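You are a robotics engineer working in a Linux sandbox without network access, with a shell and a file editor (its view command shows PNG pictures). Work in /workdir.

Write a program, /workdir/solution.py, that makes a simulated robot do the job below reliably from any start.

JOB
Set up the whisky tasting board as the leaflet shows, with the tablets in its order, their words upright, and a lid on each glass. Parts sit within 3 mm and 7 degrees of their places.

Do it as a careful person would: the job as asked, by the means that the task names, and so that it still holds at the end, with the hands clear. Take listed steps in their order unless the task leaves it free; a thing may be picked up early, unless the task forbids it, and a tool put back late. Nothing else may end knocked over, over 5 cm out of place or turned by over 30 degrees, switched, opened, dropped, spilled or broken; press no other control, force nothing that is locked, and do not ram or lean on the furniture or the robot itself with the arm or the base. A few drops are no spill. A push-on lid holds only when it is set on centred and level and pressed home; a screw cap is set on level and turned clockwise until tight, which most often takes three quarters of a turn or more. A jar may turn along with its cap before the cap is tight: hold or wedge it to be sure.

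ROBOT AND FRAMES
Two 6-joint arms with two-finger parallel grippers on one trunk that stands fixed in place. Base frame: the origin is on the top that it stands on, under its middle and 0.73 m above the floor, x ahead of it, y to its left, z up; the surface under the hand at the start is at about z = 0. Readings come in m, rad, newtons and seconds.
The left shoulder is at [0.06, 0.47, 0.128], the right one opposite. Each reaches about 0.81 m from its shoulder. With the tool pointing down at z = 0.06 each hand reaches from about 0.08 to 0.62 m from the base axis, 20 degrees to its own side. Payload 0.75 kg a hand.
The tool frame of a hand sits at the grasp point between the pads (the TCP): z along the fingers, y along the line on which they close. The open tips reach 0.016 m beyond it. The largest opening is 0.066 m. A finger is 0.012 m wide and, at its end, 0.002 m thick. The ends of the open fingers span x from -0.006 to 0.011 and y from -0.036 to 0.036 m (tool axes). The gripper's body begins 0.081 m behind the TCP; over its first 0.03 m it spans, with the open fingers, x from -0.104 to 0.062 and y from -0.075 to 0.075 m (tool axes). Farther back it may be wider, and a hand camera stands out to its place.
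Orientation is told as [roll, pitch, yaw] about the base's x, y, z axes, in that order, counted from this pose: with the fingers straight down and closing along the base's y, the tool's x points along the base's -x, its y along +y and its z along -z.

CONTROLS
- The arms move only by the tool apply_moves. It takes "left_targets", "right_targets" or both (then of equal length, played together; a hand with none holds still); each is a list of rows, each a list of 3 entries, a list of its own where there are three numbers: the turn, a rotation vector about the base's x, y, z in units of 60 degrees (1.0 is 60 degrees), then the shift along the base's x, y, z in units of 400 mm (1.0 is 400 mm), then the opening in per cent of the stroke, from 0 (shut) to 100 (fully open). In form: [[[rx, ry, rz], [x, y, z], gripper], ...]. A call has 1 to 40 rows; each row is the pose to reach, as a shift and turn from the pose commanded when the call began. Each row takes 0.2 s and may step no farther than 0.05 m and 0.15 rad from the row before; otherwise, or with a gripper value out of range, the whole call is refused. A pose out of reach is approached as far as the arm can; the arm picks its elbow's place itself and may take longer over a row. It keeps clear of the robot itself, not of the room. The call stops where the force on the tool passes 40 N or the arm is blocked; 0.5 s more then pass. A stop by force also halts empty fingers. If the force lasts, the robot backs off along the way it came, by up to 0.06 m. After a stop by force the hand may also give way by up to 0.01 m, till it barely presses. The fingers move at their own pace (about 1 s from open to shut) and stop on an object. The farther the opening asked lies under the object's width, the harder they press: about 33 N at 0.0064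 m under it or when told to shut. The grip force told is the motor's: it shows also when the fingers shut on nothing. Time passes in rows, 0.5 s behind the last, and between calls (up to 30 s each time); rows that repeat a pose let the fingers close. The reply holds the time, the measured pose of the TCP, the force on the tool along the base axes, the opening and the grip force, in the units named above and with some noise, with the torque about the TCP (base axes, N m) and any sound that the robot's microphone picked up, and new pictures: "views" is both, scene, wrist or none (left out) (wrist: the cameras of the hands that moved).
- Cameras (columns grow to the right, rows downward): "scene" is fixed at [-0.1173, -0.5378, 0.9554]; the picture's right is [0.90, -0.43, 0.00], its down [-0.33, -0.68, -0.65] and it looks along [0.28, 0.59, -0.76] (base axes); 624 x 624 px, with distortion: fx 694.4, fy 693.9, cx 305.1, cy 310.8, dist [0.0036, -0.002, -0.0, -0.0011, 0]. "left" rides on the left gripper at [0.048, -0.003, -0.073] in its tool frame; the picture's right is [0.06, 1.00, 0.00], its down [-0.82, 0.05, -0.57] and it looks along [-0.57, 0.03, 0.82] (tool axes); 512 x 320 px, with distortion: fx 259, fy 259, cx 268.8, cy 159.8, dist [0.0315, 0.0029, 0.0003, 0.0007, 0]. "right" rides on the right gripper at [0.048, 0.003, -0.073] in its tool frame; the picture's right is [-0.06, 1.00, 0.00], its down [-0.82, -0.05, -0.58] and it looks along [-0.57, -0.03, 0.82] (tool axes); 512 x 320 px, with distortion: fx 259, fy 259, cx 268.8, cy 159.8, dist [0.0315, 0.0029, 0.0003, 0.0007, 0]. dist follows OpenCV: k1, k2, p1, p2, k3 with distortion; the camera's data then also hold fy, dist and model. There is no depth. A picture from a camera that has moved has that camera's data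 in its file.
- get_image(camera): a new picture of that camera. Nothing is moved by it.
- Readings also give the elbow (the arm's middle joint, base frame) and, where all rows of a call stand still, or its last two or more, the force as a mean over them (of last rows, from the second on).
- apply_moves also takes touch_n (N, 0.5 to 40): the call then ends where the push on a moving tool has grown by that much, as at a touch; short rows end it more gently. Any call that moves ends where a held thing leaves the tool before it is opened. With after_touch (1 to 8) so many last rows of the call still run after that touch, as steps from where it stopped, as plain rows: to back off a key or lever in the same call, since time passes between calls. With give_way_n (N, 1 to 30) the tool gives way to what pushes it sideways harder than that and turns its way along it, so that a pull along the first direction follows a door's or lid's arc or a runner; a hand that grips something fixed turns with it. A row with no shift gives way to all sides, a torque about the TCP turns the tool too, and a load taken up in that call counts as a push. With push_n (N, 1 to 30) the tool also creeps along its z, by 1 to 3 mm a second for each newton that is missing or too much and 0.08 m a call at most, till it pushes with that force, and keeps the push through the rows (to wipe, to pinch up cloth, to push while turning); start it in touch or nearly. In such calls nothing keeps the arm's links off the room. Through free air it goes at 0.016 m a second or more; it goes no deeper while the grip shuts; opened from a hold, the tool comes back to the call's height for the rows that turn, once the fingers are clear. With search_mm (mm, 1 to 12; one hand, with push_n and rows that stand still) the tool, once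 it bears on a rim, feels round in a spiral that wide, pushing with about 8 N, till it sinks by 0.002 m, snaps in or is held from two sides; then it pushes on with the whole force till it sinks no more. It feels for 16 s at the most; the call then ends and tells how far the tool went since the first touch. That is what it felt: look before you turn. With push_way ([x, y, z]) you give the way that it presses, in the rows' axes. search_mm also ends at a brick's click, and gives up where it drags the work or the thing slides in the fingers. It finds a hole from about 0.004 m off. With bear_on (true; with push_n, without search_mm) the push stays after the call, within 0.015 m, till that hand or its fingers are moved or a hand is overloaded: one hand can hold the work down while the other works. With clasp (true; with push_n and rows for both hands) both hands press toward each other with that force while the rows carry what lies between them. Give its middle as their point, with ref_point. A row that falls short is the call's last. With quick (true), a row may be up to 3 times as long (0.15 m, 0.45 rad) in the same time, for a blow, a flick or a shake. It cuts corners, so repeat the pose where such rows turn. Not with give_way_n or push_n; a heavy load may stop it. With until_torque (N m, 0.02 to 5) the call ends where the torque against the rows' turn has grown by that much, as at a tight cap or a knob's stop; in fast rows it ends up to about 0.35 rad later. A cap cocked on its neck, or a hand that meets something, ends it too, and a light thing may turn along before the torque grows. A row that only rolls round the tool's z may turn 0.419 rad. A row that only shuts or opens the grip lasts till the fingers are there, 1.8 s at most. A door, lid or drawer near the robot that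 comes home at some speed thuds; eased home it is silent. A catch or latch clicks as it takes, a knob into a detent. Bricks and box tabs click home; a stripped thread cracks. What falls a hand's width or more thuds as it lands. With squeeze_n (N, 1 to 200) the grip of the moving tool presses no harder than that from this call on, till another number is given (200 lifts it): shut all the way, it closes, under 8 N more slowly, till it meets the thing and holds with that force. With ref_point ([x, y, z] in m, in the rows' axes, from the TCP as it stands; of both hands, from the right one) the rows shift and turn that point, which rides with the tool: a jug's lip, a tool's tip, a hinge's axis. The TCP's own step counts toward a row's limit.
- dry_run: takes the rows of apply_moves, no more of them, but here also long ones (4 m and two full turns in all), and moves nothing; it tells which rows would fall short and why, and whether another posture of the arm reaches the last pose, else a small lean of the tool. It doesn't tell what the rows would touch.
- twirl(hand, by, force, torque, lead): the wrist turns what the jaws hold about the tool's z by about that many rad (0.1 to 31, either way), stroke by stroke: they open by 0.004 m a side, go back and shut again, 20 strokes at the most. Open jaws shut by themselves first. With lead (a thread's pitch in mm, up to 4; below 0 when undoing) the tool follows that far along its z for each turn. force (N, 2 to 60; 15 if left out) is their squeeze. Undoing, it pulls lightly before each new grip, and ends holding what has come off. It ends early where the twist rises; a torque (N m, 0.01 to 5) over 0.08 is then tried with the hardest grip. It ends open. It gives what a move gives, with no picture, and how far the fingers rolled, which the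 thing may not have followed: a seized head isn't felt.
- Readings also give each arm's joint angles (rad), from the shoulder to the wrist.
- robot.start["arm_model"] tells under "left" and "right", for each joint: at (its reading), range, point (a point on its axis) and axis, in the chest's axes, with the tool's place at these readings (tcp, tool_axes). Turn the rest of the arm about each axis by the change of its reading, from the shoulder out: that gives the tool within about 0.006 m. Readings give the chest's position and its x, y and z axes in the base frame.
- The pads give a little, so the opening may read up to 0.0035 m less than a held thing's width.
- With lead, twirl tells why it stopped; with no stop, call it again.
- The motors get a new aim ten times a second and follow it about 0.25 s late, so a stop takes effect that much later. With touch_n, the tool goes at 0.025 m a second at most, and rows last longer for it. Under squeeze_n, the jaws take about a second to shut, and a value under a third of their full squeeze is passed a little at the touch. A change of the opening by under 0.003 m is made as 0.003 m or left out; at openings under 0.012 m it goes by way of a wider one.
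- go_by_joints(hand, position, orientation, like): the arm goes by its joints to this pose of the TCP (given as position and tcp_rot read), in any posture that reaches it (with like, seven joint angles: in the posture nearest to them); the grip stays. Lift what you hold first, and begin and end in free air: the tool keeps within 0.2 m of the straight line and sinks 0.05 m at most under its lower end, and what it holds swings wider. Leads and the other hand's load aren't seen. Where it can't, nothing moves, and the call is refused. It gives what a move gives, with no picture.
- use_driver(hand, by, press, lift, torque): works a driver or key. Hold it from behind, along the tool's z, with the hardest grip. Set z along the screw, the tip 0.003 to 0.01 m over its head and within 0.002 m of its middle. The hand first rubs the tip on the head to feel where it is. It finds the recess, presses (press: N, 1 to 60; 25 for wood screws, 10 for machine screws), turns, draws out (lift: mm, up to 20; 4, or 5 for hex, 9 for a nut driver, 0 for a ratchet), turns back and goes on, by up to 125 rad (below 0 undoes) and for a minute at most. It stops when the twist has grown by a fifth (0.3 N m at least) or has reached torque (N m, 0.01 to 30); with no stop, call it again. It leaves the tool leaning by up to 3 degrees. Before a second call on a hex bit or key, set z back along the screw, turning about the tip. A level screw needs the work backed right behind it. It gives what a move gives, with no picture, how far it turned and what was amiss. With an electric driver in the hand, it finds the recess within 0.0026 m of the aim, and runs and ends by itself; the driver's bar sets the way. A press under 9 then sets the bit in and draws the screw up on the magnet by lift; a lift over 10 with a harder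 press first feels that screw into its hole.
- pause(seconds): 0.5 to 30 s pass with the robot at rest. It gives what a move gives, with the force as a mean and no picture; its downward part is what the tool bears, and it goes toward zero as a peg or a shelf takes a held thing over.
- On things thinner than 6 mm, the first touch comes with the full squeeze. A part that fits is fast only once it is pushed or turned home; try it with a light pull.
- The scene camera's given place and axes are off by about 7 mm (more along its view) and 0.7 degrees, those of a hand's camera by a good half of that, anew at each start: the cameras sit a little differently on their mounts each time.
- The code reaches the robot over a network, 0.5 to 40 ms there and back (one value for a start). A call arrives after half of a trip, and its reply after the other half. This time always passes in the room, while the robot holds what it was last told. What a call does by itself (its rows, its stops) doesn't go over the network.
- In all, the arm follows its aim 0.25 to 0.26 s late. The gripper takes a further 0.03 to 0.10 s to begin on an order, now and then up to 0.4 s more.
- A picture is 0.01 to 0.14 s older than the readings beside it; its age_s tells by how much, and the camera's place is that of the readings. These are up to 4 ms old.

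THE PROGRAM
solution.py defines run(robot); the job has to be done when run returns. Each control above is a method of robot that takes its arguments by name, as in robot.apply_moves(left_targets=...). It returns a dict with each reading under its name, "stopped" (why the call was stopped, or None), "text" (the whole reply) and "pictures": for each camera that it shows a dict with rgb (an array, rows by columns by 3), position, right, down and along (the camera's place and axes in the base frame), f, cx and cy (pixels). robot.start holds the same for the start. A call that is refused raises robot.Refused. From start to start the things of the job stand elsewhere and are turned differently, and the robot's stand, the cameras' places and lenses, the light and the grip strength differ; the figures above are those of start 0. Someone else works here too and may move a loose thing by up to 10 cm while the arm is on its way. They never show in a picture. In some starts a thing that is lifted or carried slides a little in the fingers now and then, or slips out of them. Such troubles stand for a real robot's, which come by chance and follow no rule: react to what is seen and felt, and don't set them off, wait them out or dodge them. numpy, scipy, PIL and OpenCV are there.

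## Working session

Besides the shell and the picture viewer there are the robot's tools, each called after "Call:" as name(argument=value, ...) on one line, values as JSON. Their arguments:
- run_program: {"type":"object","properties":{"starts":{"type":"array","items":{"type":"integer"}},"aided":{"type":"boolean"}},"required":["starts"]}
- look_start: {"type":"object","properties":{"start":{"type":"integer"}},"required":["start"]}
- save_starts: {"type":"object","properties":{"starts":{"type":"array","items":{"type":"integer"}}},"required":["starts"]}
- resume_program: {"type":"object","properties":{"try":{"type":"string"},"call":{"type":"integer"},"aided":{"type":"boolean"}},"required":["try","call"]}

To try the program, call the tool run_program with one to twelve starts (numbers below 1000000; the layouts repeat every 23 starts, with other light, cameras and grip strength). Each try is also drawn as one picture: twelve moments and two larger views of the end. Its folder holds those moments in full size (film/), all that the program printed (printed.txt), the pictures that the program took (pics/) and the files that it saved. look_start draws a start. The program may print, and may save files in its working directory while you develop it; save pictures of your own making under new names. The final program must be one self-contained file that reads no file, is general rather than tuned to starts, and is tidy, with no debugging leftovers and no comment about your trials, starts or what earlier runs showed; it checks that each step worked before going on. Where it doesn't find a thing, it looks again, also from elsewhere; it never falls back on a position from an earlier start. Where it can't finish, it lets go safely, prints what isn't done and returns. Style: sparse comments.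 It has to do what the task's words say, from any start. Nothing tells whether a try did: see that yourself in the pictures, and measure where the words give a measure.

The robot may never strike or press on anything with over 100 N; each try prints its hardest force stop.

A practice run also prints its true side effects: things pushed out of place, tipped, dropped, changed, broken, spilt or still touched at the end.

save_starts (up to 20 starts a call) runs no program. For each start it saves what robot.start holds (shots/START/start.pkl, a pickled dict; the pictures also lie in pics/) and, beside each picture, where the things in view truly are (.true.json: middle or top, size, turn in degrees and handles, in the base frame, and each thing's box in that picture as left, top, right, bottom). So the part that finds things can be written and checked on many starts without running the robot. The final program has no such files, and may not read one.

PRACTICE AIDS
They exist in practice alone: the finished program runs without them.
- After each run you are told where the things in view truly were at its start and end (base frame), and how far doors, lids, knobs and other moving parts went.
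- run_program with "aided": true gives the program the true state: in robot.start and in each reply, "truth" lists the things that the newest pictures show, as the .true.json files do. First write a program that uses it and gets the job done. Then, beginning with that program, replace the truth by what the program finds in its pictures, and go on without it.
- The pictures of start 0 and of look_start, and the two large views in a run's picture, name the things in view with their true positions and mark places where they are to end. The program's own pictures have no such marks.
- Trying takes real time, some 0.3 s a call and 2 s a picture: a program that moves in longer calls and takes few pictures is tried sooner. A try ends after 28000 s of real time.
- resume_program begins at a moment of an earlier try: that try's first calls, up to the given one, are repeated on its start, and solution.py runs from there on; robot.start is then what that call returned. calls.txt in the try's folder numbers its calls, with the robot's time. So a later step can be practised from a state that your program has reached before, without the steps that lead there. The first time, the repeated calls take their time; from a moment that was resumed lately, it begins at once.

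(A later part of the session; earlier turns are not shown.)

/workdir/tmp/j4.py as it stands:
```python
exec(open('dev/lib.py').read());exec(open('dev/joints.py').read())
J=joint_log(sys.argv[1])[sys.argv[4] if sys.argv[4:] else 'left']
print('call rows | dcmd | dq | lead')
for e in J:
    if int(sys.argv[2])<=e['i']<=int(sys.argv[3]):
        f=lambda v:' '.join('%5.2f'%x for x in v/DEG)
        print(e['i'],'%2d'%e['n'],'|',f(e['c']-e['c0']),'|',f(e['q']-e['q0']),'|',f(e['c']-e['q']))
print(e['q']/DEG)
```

```bash
cd /workdir && grep -h "MOVE\|DOWN\|TROUBLE\|PLACED\|slid?\|STOPPED" runs/013_start9/notes.txt | cut -c1-150; echo;  grep -h "MOVE\|DOWN\|TROUBLE\|PLACED\|STOPPED" runs/013_start18/notes.txt | cut -c1-150
```

```text
68 MOVE yellow tablet left 1.27 pitch 0.00 -0.04 from [263.7  321.58   5.11] to [317.82 331.27   9.  ] True
116 DOWN -0.66 1.70 [ 0.1 -0.2  0.   0.4  0.5 -0.7] [ 1.4 -0.1  8.6]
119 PLACED yellow tablet [ -0.5  -0.  179.6   0.5   0.7  -0.9]
119 MOVE red tablet left 0.80 pitch -0.00 0.03 from [263.8  251.75   4.49] to [318.94 251.28   9.  ] True
159 DOWN 3.19 3.51 [-0.5 -0.3  0.1  1.2 -0.5  3.3] [-0.9  0.3  1.4]
161   slid? 0.76 53 1.00 52 [ 0.7 -1.9  0.2  0.4  0.1 -1.2]
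184 DOWN -0.98 1.60 [-0.6 -1.3 -0.1  0.7  0.2 -1. ] [ 2.7 -1.1  3.9]
187 PLACED red tablet [ -2.1   0.7 179.6   1.6   0.2  -1. ]
187 MOVE blue tablet left 0.79 pitch 0.00 0.03 from [264.19 391.7    4.75] to [320.06 171.29   9.  ] True
230 DOWN -0.03 1.90 [-0.4 -0.3 -0.1  0.1  0.8  0.1] [ 1.9 -0.4  3.5]
233 PLACED blue tablet [ -0.5   0.6 179.7   0.7   0.7  -0.5]
233 MOVE glass left 0.02 pitch 0.00 0.08 from [385.1  490.86  -0.43] to [378.06 172.1   14.  ] True
248   slid? 0.71 89 0.71 90 [ 0.  -0.   0.2  0.1  0.  -0. ]
250   slid? 0.78 90 0.79 90 [ 0. -0. -0.  0. -0. -0.]
255   slid? 0.80 90 0.81 90 [ 0.  -0.   0.   0.1 -0.  -0. ]
267   slid? 0.82 89 0.82 89 [-0. -0. -0.  0. -0. -0.]
267 DOWN 0.14 1.80 [-0.1 -0.3 -0.   1.3 -0.2 -0. ] [ 3.2 -2.   4.4]
270 PLACED glass [-0.2 -0.3 90.   1.1  0.6 -1.1]
270 MOVE glass right 2.78 pitch -20.00 -20.26 from [489.78 -62.54   1.13] to [216.  13.   0.] False
282   slid? 0.52 106 0.53 106 [-0.4 -0.3  0.2  1.  -0.2  0. ]
284   slid? 0.43 106 0.63 107 [-5.3  3.3  0.2 -2.2 -3.7  0.4]
298   slid? 0.74 106 0.75 107 [ 0.   0.2 -0.   0.1  0.5  0. ]
306   slid? 0.76 106 0.76 106 [-0.   0.   0.1  0.   0.   0. ]
306 DOWN 3.67 3.67 [ 1.6 -0.9  0.1  1.1  1.8  3.8] [2.  1.6 3.1]
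308   slid? 0.60 106 0.62 106 [-0.  0.  0.  0.  0. -0.]
319   slid? 0.69 106 0.71 106 [ 0.   0.1 -0.   0.   0.1 -0. ]
327   slid? 0.72 106 0.71 106 [-0.8 -0.7  0.5  0.5 -0.3  0.1]
327 DOWN 3.30 9.81 [ 1.9  0.1  0.1 -0.6  1.1  4.4] [ 0.2 -1.3  0.7]
329   slid? 0.66 107 0.69 107 [-0.   0.1 -0.   0.   0.1  0. ]
339   slid? 0.69 106 0.69 107 [-0.   0.2 -0.1  0.1  0.2  0. ]
345   slid? 0.53 106 0.64 107 [-0.   0.8 -0.2 -0.   0.8  0. ]
345 DOWN 3.66 4.40 [ 1.4  0.7 -0.2 -0.1  0.9  5.1] [ 0.4 -0.6  1.4]
347   slid? 0.64 107 0.62 107 [ 0.  0.  0. -0.  0. -0.]
355   slid? 0.59 107 0.59 107 [-0.  0.  0.  0.  0. -0.]
361   slid? 0.60 107 0.59 107 [-0.4 -0.5  0.4  0.2 -0.4  0. ]
361 DOWN 4.34 5.32 [ 1.2 -0.1  0.   0.8  0.6  4.7] [ 0.2 -1.3  1.8]
362 TROUBLE the glass does not go home
364   slid? 0.46 86 0.40 112 [-3.5  4.5 -0.5  3.7  4.4 -8.6]
371   slid? 0.49 87 0.52 111 [-4.3  4.4 -0.4  1.6  1.6 -5.7]
377   slid? 0.47 85 0.55 109 [-2.7  3.  -0.6  0.6  0.6 -3.3]
377 DOWN 2.11 3.07 [-3.2  3.6 -0.3  0.5  0.4 -0.8] [-2.8 -1.1  1.3]
394 MOVE glass right 2.87 pitch -20.00 -24.36 from [485.44 -65.16   1.48] to [213.  25.   0.] False
407   slid? 0.33 108 0.62 108 [ 3.8 -2.5 -0.   1.   2.9  2.1]
409   slid? 0.57 108 0.59 108 [-0.  -0.  -0.   0.1  0.  -0. ]
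416   slid? 0.56 108 0.56 108 [-0.  0. -0. -0. -0.  0.]
430   slid? 0.41 107 0.54 107 [-0.9  0.8 -0.  -0.9 -1.1  1.4]
430 DOWN -0.01 1.80 [ 1.2 -0.1  0.2  0.2  0.7  1.2] [1.1 2.9 3.5]
433 MOVE glass left 0.01 pitch 0.00 -0.59 from [212.03  26.2   -0.55] to [376.94 252.09  14.  ] True
445   slid? 0.68 91 0.69 91 [ 0.   0.  -0.1 -0.1  0.1  0. ]
447   slid? 0.86 92 0.86 92 [-0.  0. -0. -0. -0.  0.]
453   slid? 0.89 92 0.90 92 [ 0.   0.  -0.  -0.1  0.1  0. ]
469   slid? 0.89 91 0.89 91 [ 0.  0. -0. -0.  0.  0.]
469 DOWN -0.88 2.48 [ 0.1 -0.2  0.1  0.4 -0.2 -0.2] [1.5 0.3 2.6]
472 PLACED glass [-0.2 -0.3 90.   1.1 -0.1 -1.4]
472 MOVE glass left 4.31 pitch 40.00 -48.57 from [276.6  486.09  27.79] to [351. 439.   0.] False
483   slid? 0.45 112 0.49 110 [-0.5 -0.9 -0.9 -0.7  1.2 -3.1]
485   slid? 0.47 110 0.55 110 [-0.  -0.7 -0.1  2.5 -0.8  0.7]
496   slid? 0.65 110 0.70 110 [ 0.2  0.8 -0.1 -0.1 -0.3  0.6]
503   slid? 0.63 109 0.64 110 [ 0.1  0.2 -0.  -0.3  0.1  0.1]
503 DOWN 1.31 4.81 [ 1.2  1.1  0.3 -2.6  0.9  1.1] [ 2.1 -0.6 -0.7]
506 MOVE glass left 0.05 pitch -0.00 -1.21 from [350.58 439.33  -0.7 ] to [375.82 332.08  14.  ] True
520   slid? 0.81 91 0.83 91 [ 0.   0.   0.4 -0.   0.  -0. ]
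522   slid? 0.86 91 0.86 91 [-0. -0.  0.  0. -0. -0.]
530   slid? 0.92 92 0.92 92 [ 0.  0.  0. -0.  0.  0.]
544   slid? 0.89 92 0.89 92 [ 0.  0. -0. -0.  0.  0.]
544 DOWN -0.10 1.58 [-0.1  0.1 -0.2 -0.7  0.2 -0. ] [ 0.1 -0.5  0. ]
547 PLACED glass [-0.1  0.  59.8 -0.5 -0.1 -1.3]
547 MOVE lid left 2.04 pitch 0.00 -0.02 from [199.83 219.44  -0.32] to [379.17 172.69 132.5 ] True
561   slid? 0.92 49 0.91 47 [ 7.  12.6  0.2 -2.1  1.5 -2.1]
566   slid? 0.92 49 0.90 49 [ 0.   0.1 -0.   0.  -0.  -0.1]
580 DOWN -0.97 1.71 [-0.   0.8 -0.2  0.2 -1.  -0.9] [-1.5 -0.4  3.6]
583 PLACED lid [-0.2  1.   0.   0.2 -0.4 -1.7]
583 MOVE lid left 1.91 pitch -0.00 -0.06 from [128.1  261.41  -0.5 ] to [378.   251.97 132.5 ] True
617 DOWN 0.36 1.79 [-1.2 -0.5 -0.2  0.3 -0.8 -0.3] [ 0.  -1.4  0. ]
620 PLACED lid [-1.1 -0.2 -0.8  0.4 -0.1 -1.6]
620 MOVE lid left 2.23 pitch 0.00 -0.19 from [478.66 142.81   0.39] to [375.37 332.   132.5 ] True
660 DOWN -0.25 3.38 [ 1.   0.7 -0.1  0.9 -0.1 -0.2] [-0.4 -0.6  0.3]
663 PLACED lid [ 0.7  0.8  0.4  0.8 -0.  -0.7]
663 MOVE jug right 2.63 pitch 0.00 0.22 from [299.77 -63.11   2.46] to [177. -38.   0.] False
674   slid? 0.82 93 0.85 94 [-0.  -0.  -0.9  0.1 -0.1  0.1]
676   slid? 0.86 93 0.86 93 [-0. -0. -0.  0.  0. -0.]
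685   slid? 0.87 93 0.86 93 [ 0. -0.  0.  0.  0. -0.]
692   slid? 0.88 95 0.88 95 [-0. -0.  0.  0.  0. -0.]
692 DOWN 1.89 5.71 [-0.3  0.2  0.1  0.6 -1.9  1.7] [-0.9  1.9 -0.7]
695 MOVE jug left 0.59 pitch -0.00 0.60 from [177.12 -40.76   0.55] to [361.27  84.86  14.  ] True
710   slid? 0.82 91 0.80 91 [ 0.  -0.   0.1  0.   0.   0. ]
712   slid? 0.76 91 0.75 91 [ 0. -0.  0.  0.  0.  0.]
718   slid? 0.80 91 0.79 91 [ 0.  0.  0. -0.  0.  0.]
732   slid? 0.81 91 0.81 91 [ 0. -0.  0.  0.  0. -0.]
732 DOWN 7.89 1.10 [-0.7 -0.2  0.5 -0.6  0.4  7.9] [-2.2  1.6 -2.8]
734   slid? 0.77 91 0.76 91 [ 0.  -0.   0.1  0.   0.  -0. ]
744   slid? 0.78 91 0.77 91 [ 0.  -0.   0.1  0.   0.  -0. ]
761   slid? 0.77 90 0.71 99 [ 2.5  2.   0.  -0.6  0.6 -0.5]
761 DOWN 1.41 3.71 [ 0.   0.2 -0.3  0.5  0.9  1.8] [-1.4  0.6 -1.6]
764 PLACED jug [ 0.1 -0.   0.5  1.2  0.5  1.8]

69 MOVE yellow tablet left 2.78 pitch -10.00 -10.00 from [219.54 271.16   6.36] to [410.91  15.52   9.  ] True
110 DOWN 1.17 1.51 [-0.8 -0.5 -0.3 -0.2  0.8  2.8] [-3.9  5.7 -2.6]
113 PLACED yellow tablet [   0.9   -1.  -180.     0.1    0.6    0.2]
113 MOVE red tablet left 1.76 pitch 10.00 10.00 from [219.48 201.14   5.93] to [401.87  95.     9.  ] True
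152 DOWN -0.80 3.40 [ 0.2  0.4  0.3  0.1  0.3 -0.8] [-4.1  3.7 -0.8]
155 PLACED red tablet [ 0.1  0.3 -0.   0.   0.8 -0.5]
155 MOVE glass left 2.08 pitch 0.00 0.02 from [301.57 366.32   1.05] to [327. 448.   0.] False
179 DOWN 0.26 1.62 [-0.2 -0.1 -0.   0.5 -0.4  0.2] [ 2.4 -0.3  3.9]
182 MOVE blue tablet left 1.28 pitch 10.00 9.96 from [219.43 341.12   5.39] to [392.83 174.49   9.  ] True
223 DOWN 0.02 2.00 [-0.  -0.1  0.2  0.5 -0.3  0. ] [ 0.7 -0.3  3.8]
226 PLACED blue tablet [-0.   0.   0.1  0.4  0.3 -0.4]
226 MOVE glass left 0.38 pitch -10.00 -9.78 from [177.97 111.6    1.26] to [353.28   8.96  14.  ] True
265 DOWN 0.69 2.00 [-1.9 -0.2  0.2 -0.2 -1.4  1.3] [ 0.5 -1.3  0.2]
268 PLACED glass [ -0.9  -1.  -90.    0.7  -4.1  -1.4]
268 MOVE glass left 0.39 pitch -10.00 -8.99 from [353.98   4.84  12.59] to [353.28   8.96  14.  ] True
309 DOWN 0.18 1.71 [-0.6 -0.3 -0.3  0.6 -1.   0.3] [ 3.4 -5.   0.7]
312 PLACED glass [ -0.2  -0.3 -90.4   0.8  -0.3  -1.1]
312 MOVE glass left 0.02 pitch 0.00 0.08 from [327.45 447.85  -1.15] to [344.24  88.45  14.  ] True
343 DOWN 0.35 2.00 [-0.1 -0.1 -0.1  0.9  0.8  2.5] [ 0.   0.3 -0.8]
346 PLACED glass [   0.    -0.1 -105.1    1.3    1.1   -1.2]
346 MOVE glass left 0.03 pitch 0.00 0.01 from [417.61 413.79   0.2 ] to [335.2  167.94  14.  ] True
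381 DOWN -0.02 2.95 [-0.4 -0.3 -0.1 -0.  -1.2  0.5] [0.7 0.2 0.7]
384 PLACED glass [  -0.    -0.3 -105.1    0.5   -1.5   -1.3]
384 MOVE lid left 2.76 pitch 10.00 10.07 from [ 79.81 229.02   1.69] to [354.09   8.62 132.5 ] True
419 DOWN 3.58 5.20 [ 0.8 -0.5 -0.1  0.   0.7 11.2] [-3.7  4.2 -2.1]
438 DOWN -1.69 1.93 [ 0.9  0.7 -0.2 -0.3 -1.4 -1.7] [-0.4  0.9 -2.5]
441 PLACED lid [  0.6   0.9 -30.1  -1.9   1.7  -0.8]
441 MOVE lid left 2.92 pitch -10.00 -9.99 from [123.32 -93.38   0.91] to [345.58  89.59 132.5 ] True
474 DOWN -2.57 2.84 [-1.1 -0.8 -0.   0.9 -1.2 -1.9] [ 2.4 -1.2  5.7]
477 PLACED lid [-1.  -0.8  0.3 -1.1 -0.9 -2.2]
477 MOVE lid right 4.68 pitch -0.00 -0.07 from [ 388.78 -174.23   -0.39] to [195.  13.   0.] False
516 DOWN 1.33 3.91 [ 1.2  0.2  0.1 -1.  -0.2  1.2] [-0.5 -4.4 -0.8]
519 MOVE lid left 1.97 pitch -0.00 -1.13 from [198.89   9.    -0.39] to [335.69 166.47 132.5 ] True
555 DOWN -1.33 2.97 [-1.2  0.4 -0.2  0.  -0.  -1.4] [ 0.6 -1.7  4.3]
558 PLACED lid [-1.   0.1  0.3 -0.7  0.2 -1.8]
558 MOVE jug left 2.53 pitch -20.00 -19.95 from [ 291.76 -113.1     2.  ] to [343.26 256.42  14.  ] True
588 DOWN 1.49 3.41 [-0.8  0.3  0.8  0.2 -1.8  2.1] [-1.9 -0.4  0.6]
591 PLACED jug [-0.5  0.2  0.9  0.2 -1.2  1.6]
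```

```bash
cd /workdir && grep -v "lying?\|tablet?\|obstacle\|  step\|slid?" runs/013_start3/notes.txt | cut -c1-170 | awk '$1>440' | head -70
```

```text
443 in hand glass 0.84 73 [ 0.8  0.1 -0.  -0.1  1.1  0.1] 54.60 
443 DOWN 0.17 1.58 [ 0.   0.4  0.1 -0.6  2.1  0.4] [ 0.1 -0.3 -1.4]
444 released [-0. -0.  0.  0.  0.  0.]
446 refit glass [0.89, 0.88] 84 [ 0.1  0.1 -0.1 -0.7 -1.2 -2.1] 
446 board [1.0, 1.0] 52 [-0.   0.   0.   0.2 -0.2 -0.1] 
446 PLACED glass [ 0.5  0.3 90.  -0.8  0.5 -1.8]
446 MOVE lid left 1.63 pitch 0.00 -0.02 from [249.14  88.97  -0.21] to [395.94 143.43 132.5 ] True
448 refit lid [1.0, 1.0] 69 [ 0.   0.1 -0.   1.2 -0.1 -1.3] 
453 refit lid [1.0, 1.0] 56 [0.  0.  0.  0.4 0.2 0. ] 
453 bias [0. 0. 0. 0. 0. 0.] in tool [-0.7  0.7 -0.   0.7 -0.3  0.3]
454 gripped 14.60 19.10 [-0.8 -0.6 -0.1  1.1  0.8 -0.1]
456 in hand lid 0.91 47 [-0.5  0.7 -0.   0.3  0.6 -0.5] 14.60 
458 in hand lid 0.96 47 [ 0.6 -0.1 -0.  -0.1  0.3  0.3] 14.60 
458 board [0.82, 0.82] 64 [-0.  -0.   0.   0.1  0.5  0. ] 
461 in hand lid 0.98 47 [ 0.6 -0.1 -0.   0.1  0.2 -0.1] 14.60 
461 board [0.65, 0.68] 64 [-0.  -0.  -0.   0.2  0.1  0. ] 
473 in hand lid 0.98 47 [ 0.2  1.5  0.  -0.5 -0.1  0.1] 14.60 
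473 DOWN -1.71 1.82 [ 0.3  1.4 -0.2 -0.5 -0.9 -1.6] [-1.3 -0.6  3.2]
474 released [-0.  0.  0.  0.  0.  0.]
476 refit lid [0.97, 0.99] 69 [-0.1  0.   0.2 -1.1 -0.3 -2.8] 
476 board [0.77, 0.79] 66 [-0.  -0.  -0.   0.3  0.4  0.1] 
476 PLACED lid [ 0.2  1.4 -0.1 -1.4 -1.1 -4.4]
476 MOVE lid left 1.65 pitch 0.00 -0.08 from [65.23 98.33 -0.3 ] to [395.94 143.43 132.5 ] True
478 refit lid [1.0, 1.0] 69 [ 0.  -0.1 -0.   1.1 -1.  -2.4] 
484 refit lid [0.95, 0.96] 55 [-0.1 -0.  -0.   0.3 -0.1  0.4] 
484 bias [0. 0. 0. 0. 0. 0.] in tool [-0.3  0.8 -0.1  0.3  0.4 -0. ]
485 gripped 14.90 18.50 [-0.9  0.  -0.1  0.1 -0.  -0.1]
487 in hand lid 0.98 49 [-1.7  0.1 -0.  -0.1 -1.1 -0.9] 14.90 
489 in hand lid 0.90 49 [-0.4 -0.1  0.   0.1 -0.4 -0.9] 14.90 
489 board [0.98, 0.98] 34 [-0.   0.  -0.1  0.1 -0.4  0.3] 
493 in hand lid 0.88 49 [-1.1 -0.4 -0.  -0.  -0.4 -0.2] 14.90 
493 board [1.0, 1.0] 34 [-0.  -0.  -0.   0.4 -0.1 -0.1] 
497 in hand lid 0.86 49 [ 0.   0.2 -0.  -0.1 -0.1 -0.2] 14.90 
497 DOWN 21.63 4.05 [-2.1 -0.6  0.2 -0.6 -0.5 21.7] [-4.2  3.4  5.4]
499 in hand lid 0.88 48 [ 0.1 -0.3  0.   0.1  0.   0. ] 14.90 
499 board [1.0, 1.0] 35 [-0.  -0.  -0.1  0.3 -0.3  0.2] 
503 in hand lid 0.94 48 [-0.  -0.6  0.  -0.   0.6  0.8] 14.90 
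503 board [0.99, 0.99] 36 [-0.  -0.  -0.1  0.4 -0.4  0.1] 
507 in hand lid 0.90 48 [-0.   0.2 -0.   0.1  0.2  0.3] 14.90 
507 DOWN 21.93 3.82 [-0.9 -0.7  0.1 -0.2  1.  22.5] [-4.5  3.8  3.7]
509 in hand lid 0.98 48 [-0.3  0.6 -0.  -0.  -0.  -0.1] 14.90 
509 board [1.0, 1.0] 35 [-0.  -0.  -0.   0.4 -0.4  0.1] 
512 in hand lid 0.92 48 [-0.   0.2 -0.  -0.1  0.1  0.1] 14.90 
512 board [0.95, 0.95] 35 [-0.  -0.  -0.1  0.1 -0.3  0.2] 
516 in hand lid 0.94 48 [ 0. -0.  0.  0.  0.  0.] 14.90 
516 DOWN 22.35 3.63 [-0.9 -0.3  0.   0.7 -0.4 22.5] [-6.   6.7  2.3]
518 in hand lid 0.94 48 [-0.2  0.1 -0.   0.  -0.1 -0.1] 14.90 
518 board [0.98, 0.98] 34 [-0.  -0.   0.   0.3 -0.4  0.2] 
522 in hand lid 0.94 48 [ 0.2 -0.1  0.  -0.   0.   0.1] 14.90 
522 board [0.98, 0.98] 36 [ 0.  -0.  -0.   0.3  0.   0.1] 
526 in hand lid 0.94 48 [-0.1 -0.1  0.   0.   0.   0.1] 14.90 
526 DOWN 22.31 3.82 [-1.1 -0.5  0.  -0.8  0.5 22.7] [-0.6  1.   4.3]
527 TROUBLE the lid does not go home
529 in hand lid 0.96 49 [ 1.1  1.  -0.  -0.1 -0.2  0.3] 14.90 
535 in hand lid 0.96 49 [-0.2  0.2 -0.  -0.1  0.   0.1] 14.90 
542 in hand lid 0.98 49 [-0.1  0.3 -0.  -0.1 -0.   0. ] 14.90 
542 DOWN -0.91 1.69 [-1.5  0.5 -0.  -0.1 -1.  -0.7] [-0.8 -0.3  5.5]
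543 released [-0.2 -0.  -0.   0.5 -0.9  0. ]
559 refit lid [0.97, 0.94] 173 [ 0.  -0.   0.   0.4 -0.4 -1.3] 
559 refit lid [1.0, 1.0] 463 [ 0.   0.1 -0.3 -4.6  0.8  1.3] 
559 refit jug [0.88, 0.87] 711 [-0.3 -0.4 -0.1  0.3 -0.3  0.2] 
559 STATE yellow tablet[333 302   7] blue tablet[336 141   8] red tablet[335 221   8] glass[393 221  12] glass[396 143  12] glass[389 303  12] lid[120 -74  -2] lid[395 14
559 MOVE lid left 1.85 pitch 0.00 1.31 from [61.79 97.06 -1.71] to [395.94 143.43 132.5 ] True
561 refit lid [1.0, 1.0] 69 [ 0.2 -0.2  0.3  0.8 -0.8 -1.4] 
568 refit lid [0.93, 0.96] 56 [-0.1 -0.1  0.3 -0.3 -0.7  0.3] 
568 bias [0. 0. 0. 0. 0. 0.] in tool [-0.4  0.8 -0.2 -0.6 -0.8 -0. ]
569 gripped 14.60 17.60 [-1.3  0.   0.   0.2 -0.2  0.2]
571 in hand lid 0.96 49 [-0.8  0.4 -0.   0.5 -0.3 -0.3] 14.60 
573 in hand lid 0.94 49 [-0.2 -0.3  0.   0.1 -0.5 -0.7] 14.60 
573 board [0.98, 0.98] 29 [-0.  -0.   0.   0.2 -0.2  0. ] 
```

```bash
cd /workdir && python3 dev/show.py 013_start3 458 461 473 476 276 293 296 324 407 -s 1.0 -c 3
```

```text
(no output)
```

View /workdir/tmp/a.png

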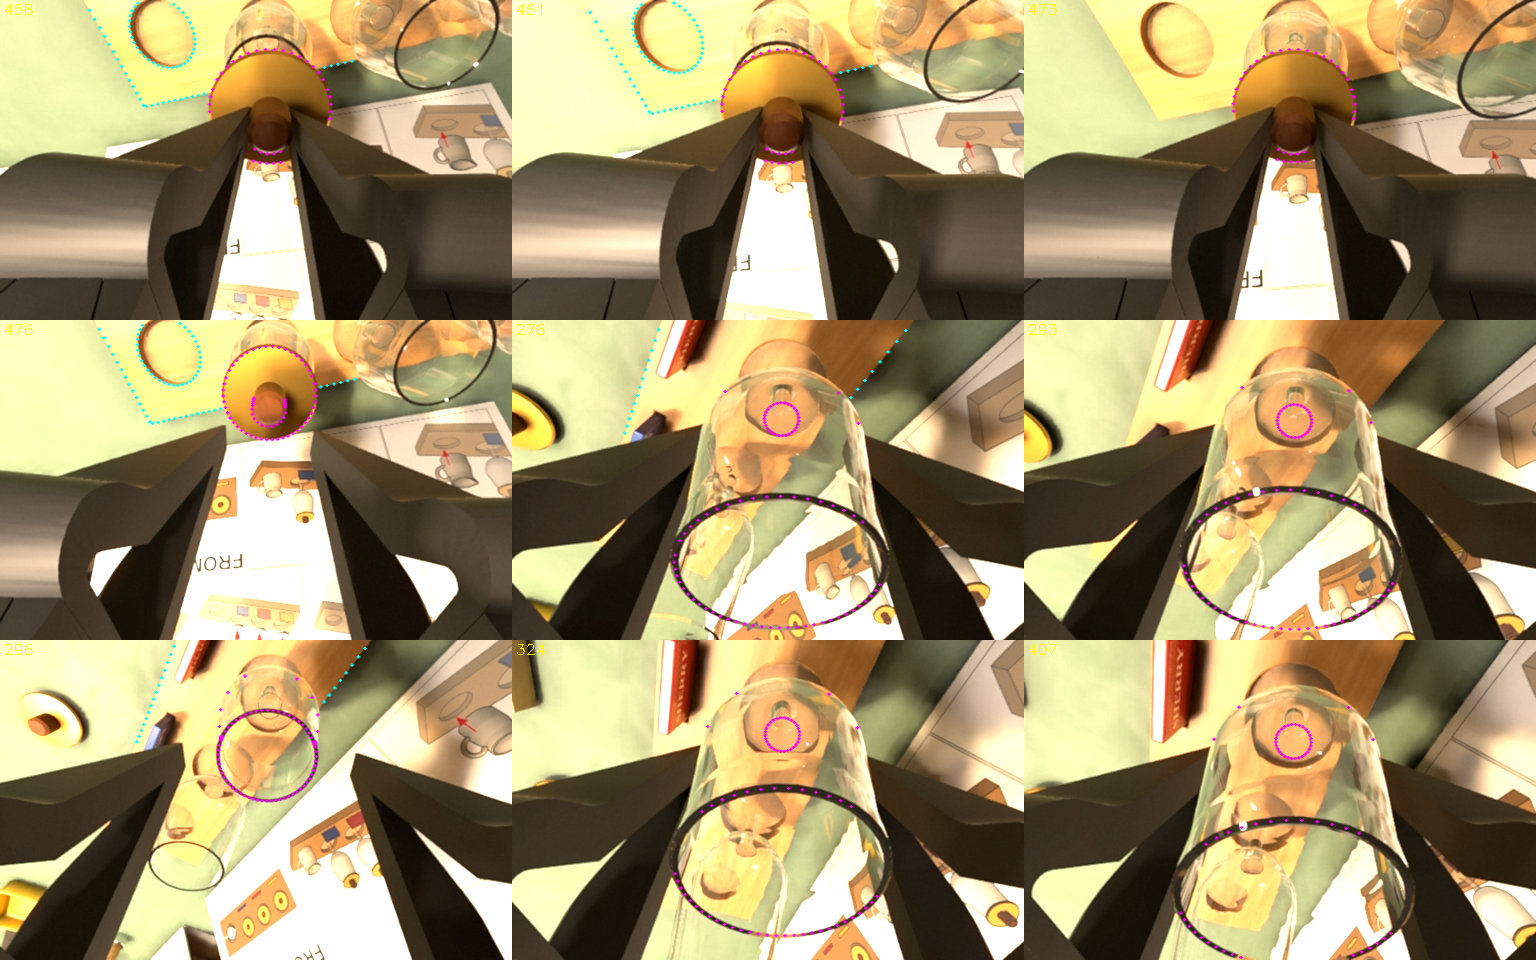

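```bash
cd /workdir && awk '$1>=712 && $1<=762' runs/013_start9/notes.txt | grep -v "slid?" | cut -c1-120; python3 tmp/j4.py 013_start9 719 731
```

```text
712 in hand jug 0.76 91 [ 0.   0.  -0.5 -0.   0.1  0.1] 47.30 
712 board [1.0, 1.0] 26 [ 0.   0.  -0.   1.1 -0.5  0.2] 
714   step 3.00 [-0.5 -0.3  0.   1.8  0.1 24.1] [ 2.  -3.   1.7] 0.00
715   step 3.00 [-0.4 -0.2  0.   0.4  0.8 21.7] [ 2.7 -2.3  1.5] 0.00
716   step 3.00 [-0.5 -0.4 -0.  -0.  -0.  19.8] [ 2.  -2.5  1.1] 0.00
717   step 2.80 [-0.7 -0.5  0.1  0.  -0.2 18. ] [ 2.  -1.6  2. ] 0.00
718 in hand jug 0.80 91 [ 0.   0.1  0.2 -0.1  0.  -0. ] 47.30 
718 board [1.0, 1.0] 29 [ 0.  -0.  -0.   0.8 -0.9  0.1] 
719   step 2.00 [-0.8 -0.5  0.3  0.4  0.3 15.9] [ 1.3 -1.7  2.1] 0.00
720   step 2.00 [-0.7 -0.4  0.3  0.3  0.5 14.4] [ 1.5 -1.7  2. ] 0.00
721   step 2.00 [-0.6 -0.3  0.2 -0.3  0.6 11. ] [-0.4  0.7  0.8] 0.00
722   step 0.00 [-0.5 -0.3  0.2 -0.6  0.5 10.6] [-0.5  0.1  1.1] 0.00
723   step 0.00 [-0.4 -0.2  0.2 -1.   0.7  9.5] [0.1 2.2 0.3] 0.00
724   step 0.00 [-0.4 -0.2  0.2 -1.   0.7  9.5] [-2.3  3.   0.5] 0.00
725   step 0.00 [-1.  -0.6  0.1  0.9 -1.6  9.1] [ 0.9 -3.3  1. ] 0.00
726   step 0.00 [-0.6 -0.2  0.2 -0.8  0.3  8.8] [-3.   3.8 -1.1] 0.00
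727   step 2.00 [-0.5  0.   0.2 -1.2  0.6  8.2] [-2.7  3.   0.6] 1.40
728   step 0.00 [-0.9 -0.4  0.1  0.8 -0.9  8.3] [ 1.8 -1.3  1.7] 1.50
729   step 0.00 [-0.9 -0.4  0.1  0.7 -0.8  7.9] [ 0.7 -1.2  0.3] 1.10
730   step 0.00 [-0.9 -0.4  0.1  0.7 -0.8  7.9] [ 1.7 -2.6 -0.1] 1.10
732 in hand jug 0.81 91 [-0.1 -0.   0.4  0.1 -0.   0.1] 47.30 
732 DOWN 7.89 1.10 [-0.7 -0.2  0.5 -0.6  0.4  7.9] [-2.2  1.6 -2.8]
734 in hand jug 0.77 91 [ 0.   0.1 -0.3 -0.1  0.   0. ] 47.30 
734 board [1.0, 1.0] 24 [ 0.  -0.  -0.1  1.1 -0.6  0.2] 
736   step 3.00 [-0.5 -0.4  0.1  0.2 -1.2 26.4] [ 1.7 -2.   1.5] 2.00
737   step 3.00 [-0.6 -0.5  0.2  0.7 -2.  23.8] [ 1.3 -1.3  1.3] 0.00
738   step 3.00 [-0.3 -0.3  0.2  0.4 -1.4 20.1] [ 0.3 -0.3  0.4] 0.00
739   step 3.00 [-0.1 -0.1  0.2 -1.1  0.3 17.4] [ 2.5 -2.6  1.5] 0.00
740   step 0.00 [ 0.  -0.   0.2 -1.2  0.5 16.5] [-0.6  0.2 -0.4] 0.00
741   step 0.00 [-0.4 -0.2  0.2  1.3  0.4 15.9] [ 1.2 -2.1  2.6] 0.00
742   step 0.00 [-0.4 -0.2  0.2  1.3  0.3 15.9] [ 1.3 -1.2  0.3] 0.00
743   step 0.00 [-0.3 -0.1  0.2  0.2  0.5 15.4] [ 2.2 -2.8  0.5] 0.00
744 in hand jug 0.78 91 [ 0.   0.1 -0.1 -0.1  0.   0. ] 47.30 
744 board [0.96, 0.96] 28 [ 0.  -0.  -0.1  1.1 -0.5  0.3] 
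745   step 2.00 [-0.1  0.1  0.1 -0.6  0.2 13.7] [-2.8  2.9 -0.1] 0.00
746   step 2.00 [-0.2  0.1  0.1 -0.5 -0.2 13.6] [ 0.6 -1.   0.7] 1.90
747   step 2.00 [-0.3 -0.1  0.1 -0.1 -0.6 13.1] [ 1.  -2.3  2.5] 3.40
748   step 0.00 [-0.3 -0.1  0.1 -0.  -0.7 12.9] [ 1.7 -1.6  2. ] 3.20
749   step 0.00 [-0.   0.2  0.2 -1.1  1.4 10.4] [-0.1  0.9 -0.1] 0.00
750   step 0.00 [ 0.   0.1  0.  -0.7  1.3  9.6] [-3.   3.4  0.1] 0.00
751   step 0.00 [-0.5 -0.3  0.   0.7 -0.3  9.5] [ 2.3 -3.1  0.9] 0.00
752   step 2.00 [-0.5 -0.2  0.1  0.5 -0.1  7.3] [ 3.1 -2.6  2. ] 0.00
753   step 2.00 [-0.7 -0.3  0.1  1.1 -0.9  7.4] [ 1.1 -1.2  2.5] 2.10
754   step 2.00 [-0.6 -0.3  0.1  0.3 -0.2  6.2] [ 2.1 -2.2  1.9] 0.00
755   step 2.00 [-0.7 -0.3  0.1  0.7 -0.2  5.3] [ 2.2 -2.1  1.3] 0.00
756   step 2.00 [-0.7 -0.3  0.1  0.6 -0.5  3.6] [ 1.5 -1.9  1.9] 0.00
757   step 2.00 [-0.7 -0.3  0.1  0.7 -0.6  1.7] [ 1.7 -1.5  1.8] 0.00
758   step 2.00 [-0.7 -0.4  0.1  0.8 -0.7  1.5] [0.3 0.5 4.9] 1.80
759   step 2.00 [-0.7 -0.4  0.1  0.8 -0.7  1.4] [0.3 0.1 6.9] 3.70
761 in hand jug 0.77 90 [ 0.4  0.4 -0.3 -0.2  0.2  0.1] 47.30 
761 DOWN 1.41 3.71 [ 0.   0.2 -0.3  0.5  0.9  1.8] [-1.4  0.6 -1.6]
762 released [ 0.1  0.2  0.  -0.9  0.5 -0.1]
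call rows | dcmd | dq | lead
719  1 | -0.02  0.12  0.19 -0.00 -0.29 -0.01 |  0.02  0.01  0.42  0.02 -0.55  0.04 | -0.37  0.48 -0.57  0.28  0.56 -0.52
720  1 | -0.05  0.12  0.19 -0.00 -0.31 -0.04 | -0.01  0.10  0.12  0.01 -0.17 -0.00 | -0.41  0.50 -0.50  0.27  0.42 -0.56
721  1 | -0.05  0.12  0.19 -0.00 -0.34 -0.04 | -0.04  0.21  0.32 -0.03 -0.40  0.05 | -0.42  0.41 -0.64  0.30  0.48 -0.65
722  1 | -0.01 -0.00 -0.00 -0.00 -0.12 -0.01 | -0.05  0.10 -0.09  0.03  0.10 -0.01 | -0.38  0.31 -0.55  0.26  0.26 -0.65
723  1 |  0.13  0.00 -0.00 -0.00 -0.14  0.20 | -0.03  0.09  0.06  0.03 -0.04 -0.04 | -0.21  0.22 -0.61  0.23  0.17 -0.41
724  1 |  0.03 -0.00  0.00 -0.00 -0.19  0.03 |  0.00  0.00  0.00  0.00  0.00  0.00 | -0.18  0.22 -0.61  0.23 -0.02 -0.39
725  1 |  0.03 -0.00  0.00 -0.00 -0.19  0.03 |  0.07  0.06 -0.02 -0.15 -0.72  0.15 | -0.22  0.16 -0.59  0.38  0.50 -0.51
726  1 |  0.02 -0.00 -0.00  0.00  0.54  0.02 | -0.01 -0.00  0.06 -0.01  0.54 -0.03 | -0.19  0.16 -0.65  0.38  0.50 -0.45
727  1 |  0.03  0.13  0.18 -0.00 -0.66  0.04 |  0.04  0.08 -0.01 -0.14  0.09  0.09 | -0.19  0.21 -0.46  0.52 -0.26 -0.49
728  1 |  0.05  0.00 -0.00 -0.00 -0.20  0.05 |  0.02  0.01 -0.03  0.14 -0.55 -0.00 | -0.16  0.20 -0.43  0.38  0.09 -0.44
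729  1 | -0.01 -0.00  0.00  0.00  0.44 -0.01 | -0.00 -0.00  0.08 -0.00 -0.08  0.00 | -0.17  0.21 -0.51  0.39  0.61 -0.45
730  1 | -0.01  0.00  0.00  0.00  0.19 -0.01 |  0.00  0.00  0.00  0.00  0.00  0.00 | -0.17  0.21 -0.51  0.39  0.79 -0.46
731  1 |  0.00 -0.88 -0.46  0.00  0.17 -0.00 | -0.03 -0.01  0.03  0.00  0.39 -0.05 | -0.14 -0.67 -1.00  0.39  0.57 -0.41
[ -7.24 -14.97  93.29  -2.76 101.76  -4.48]
```

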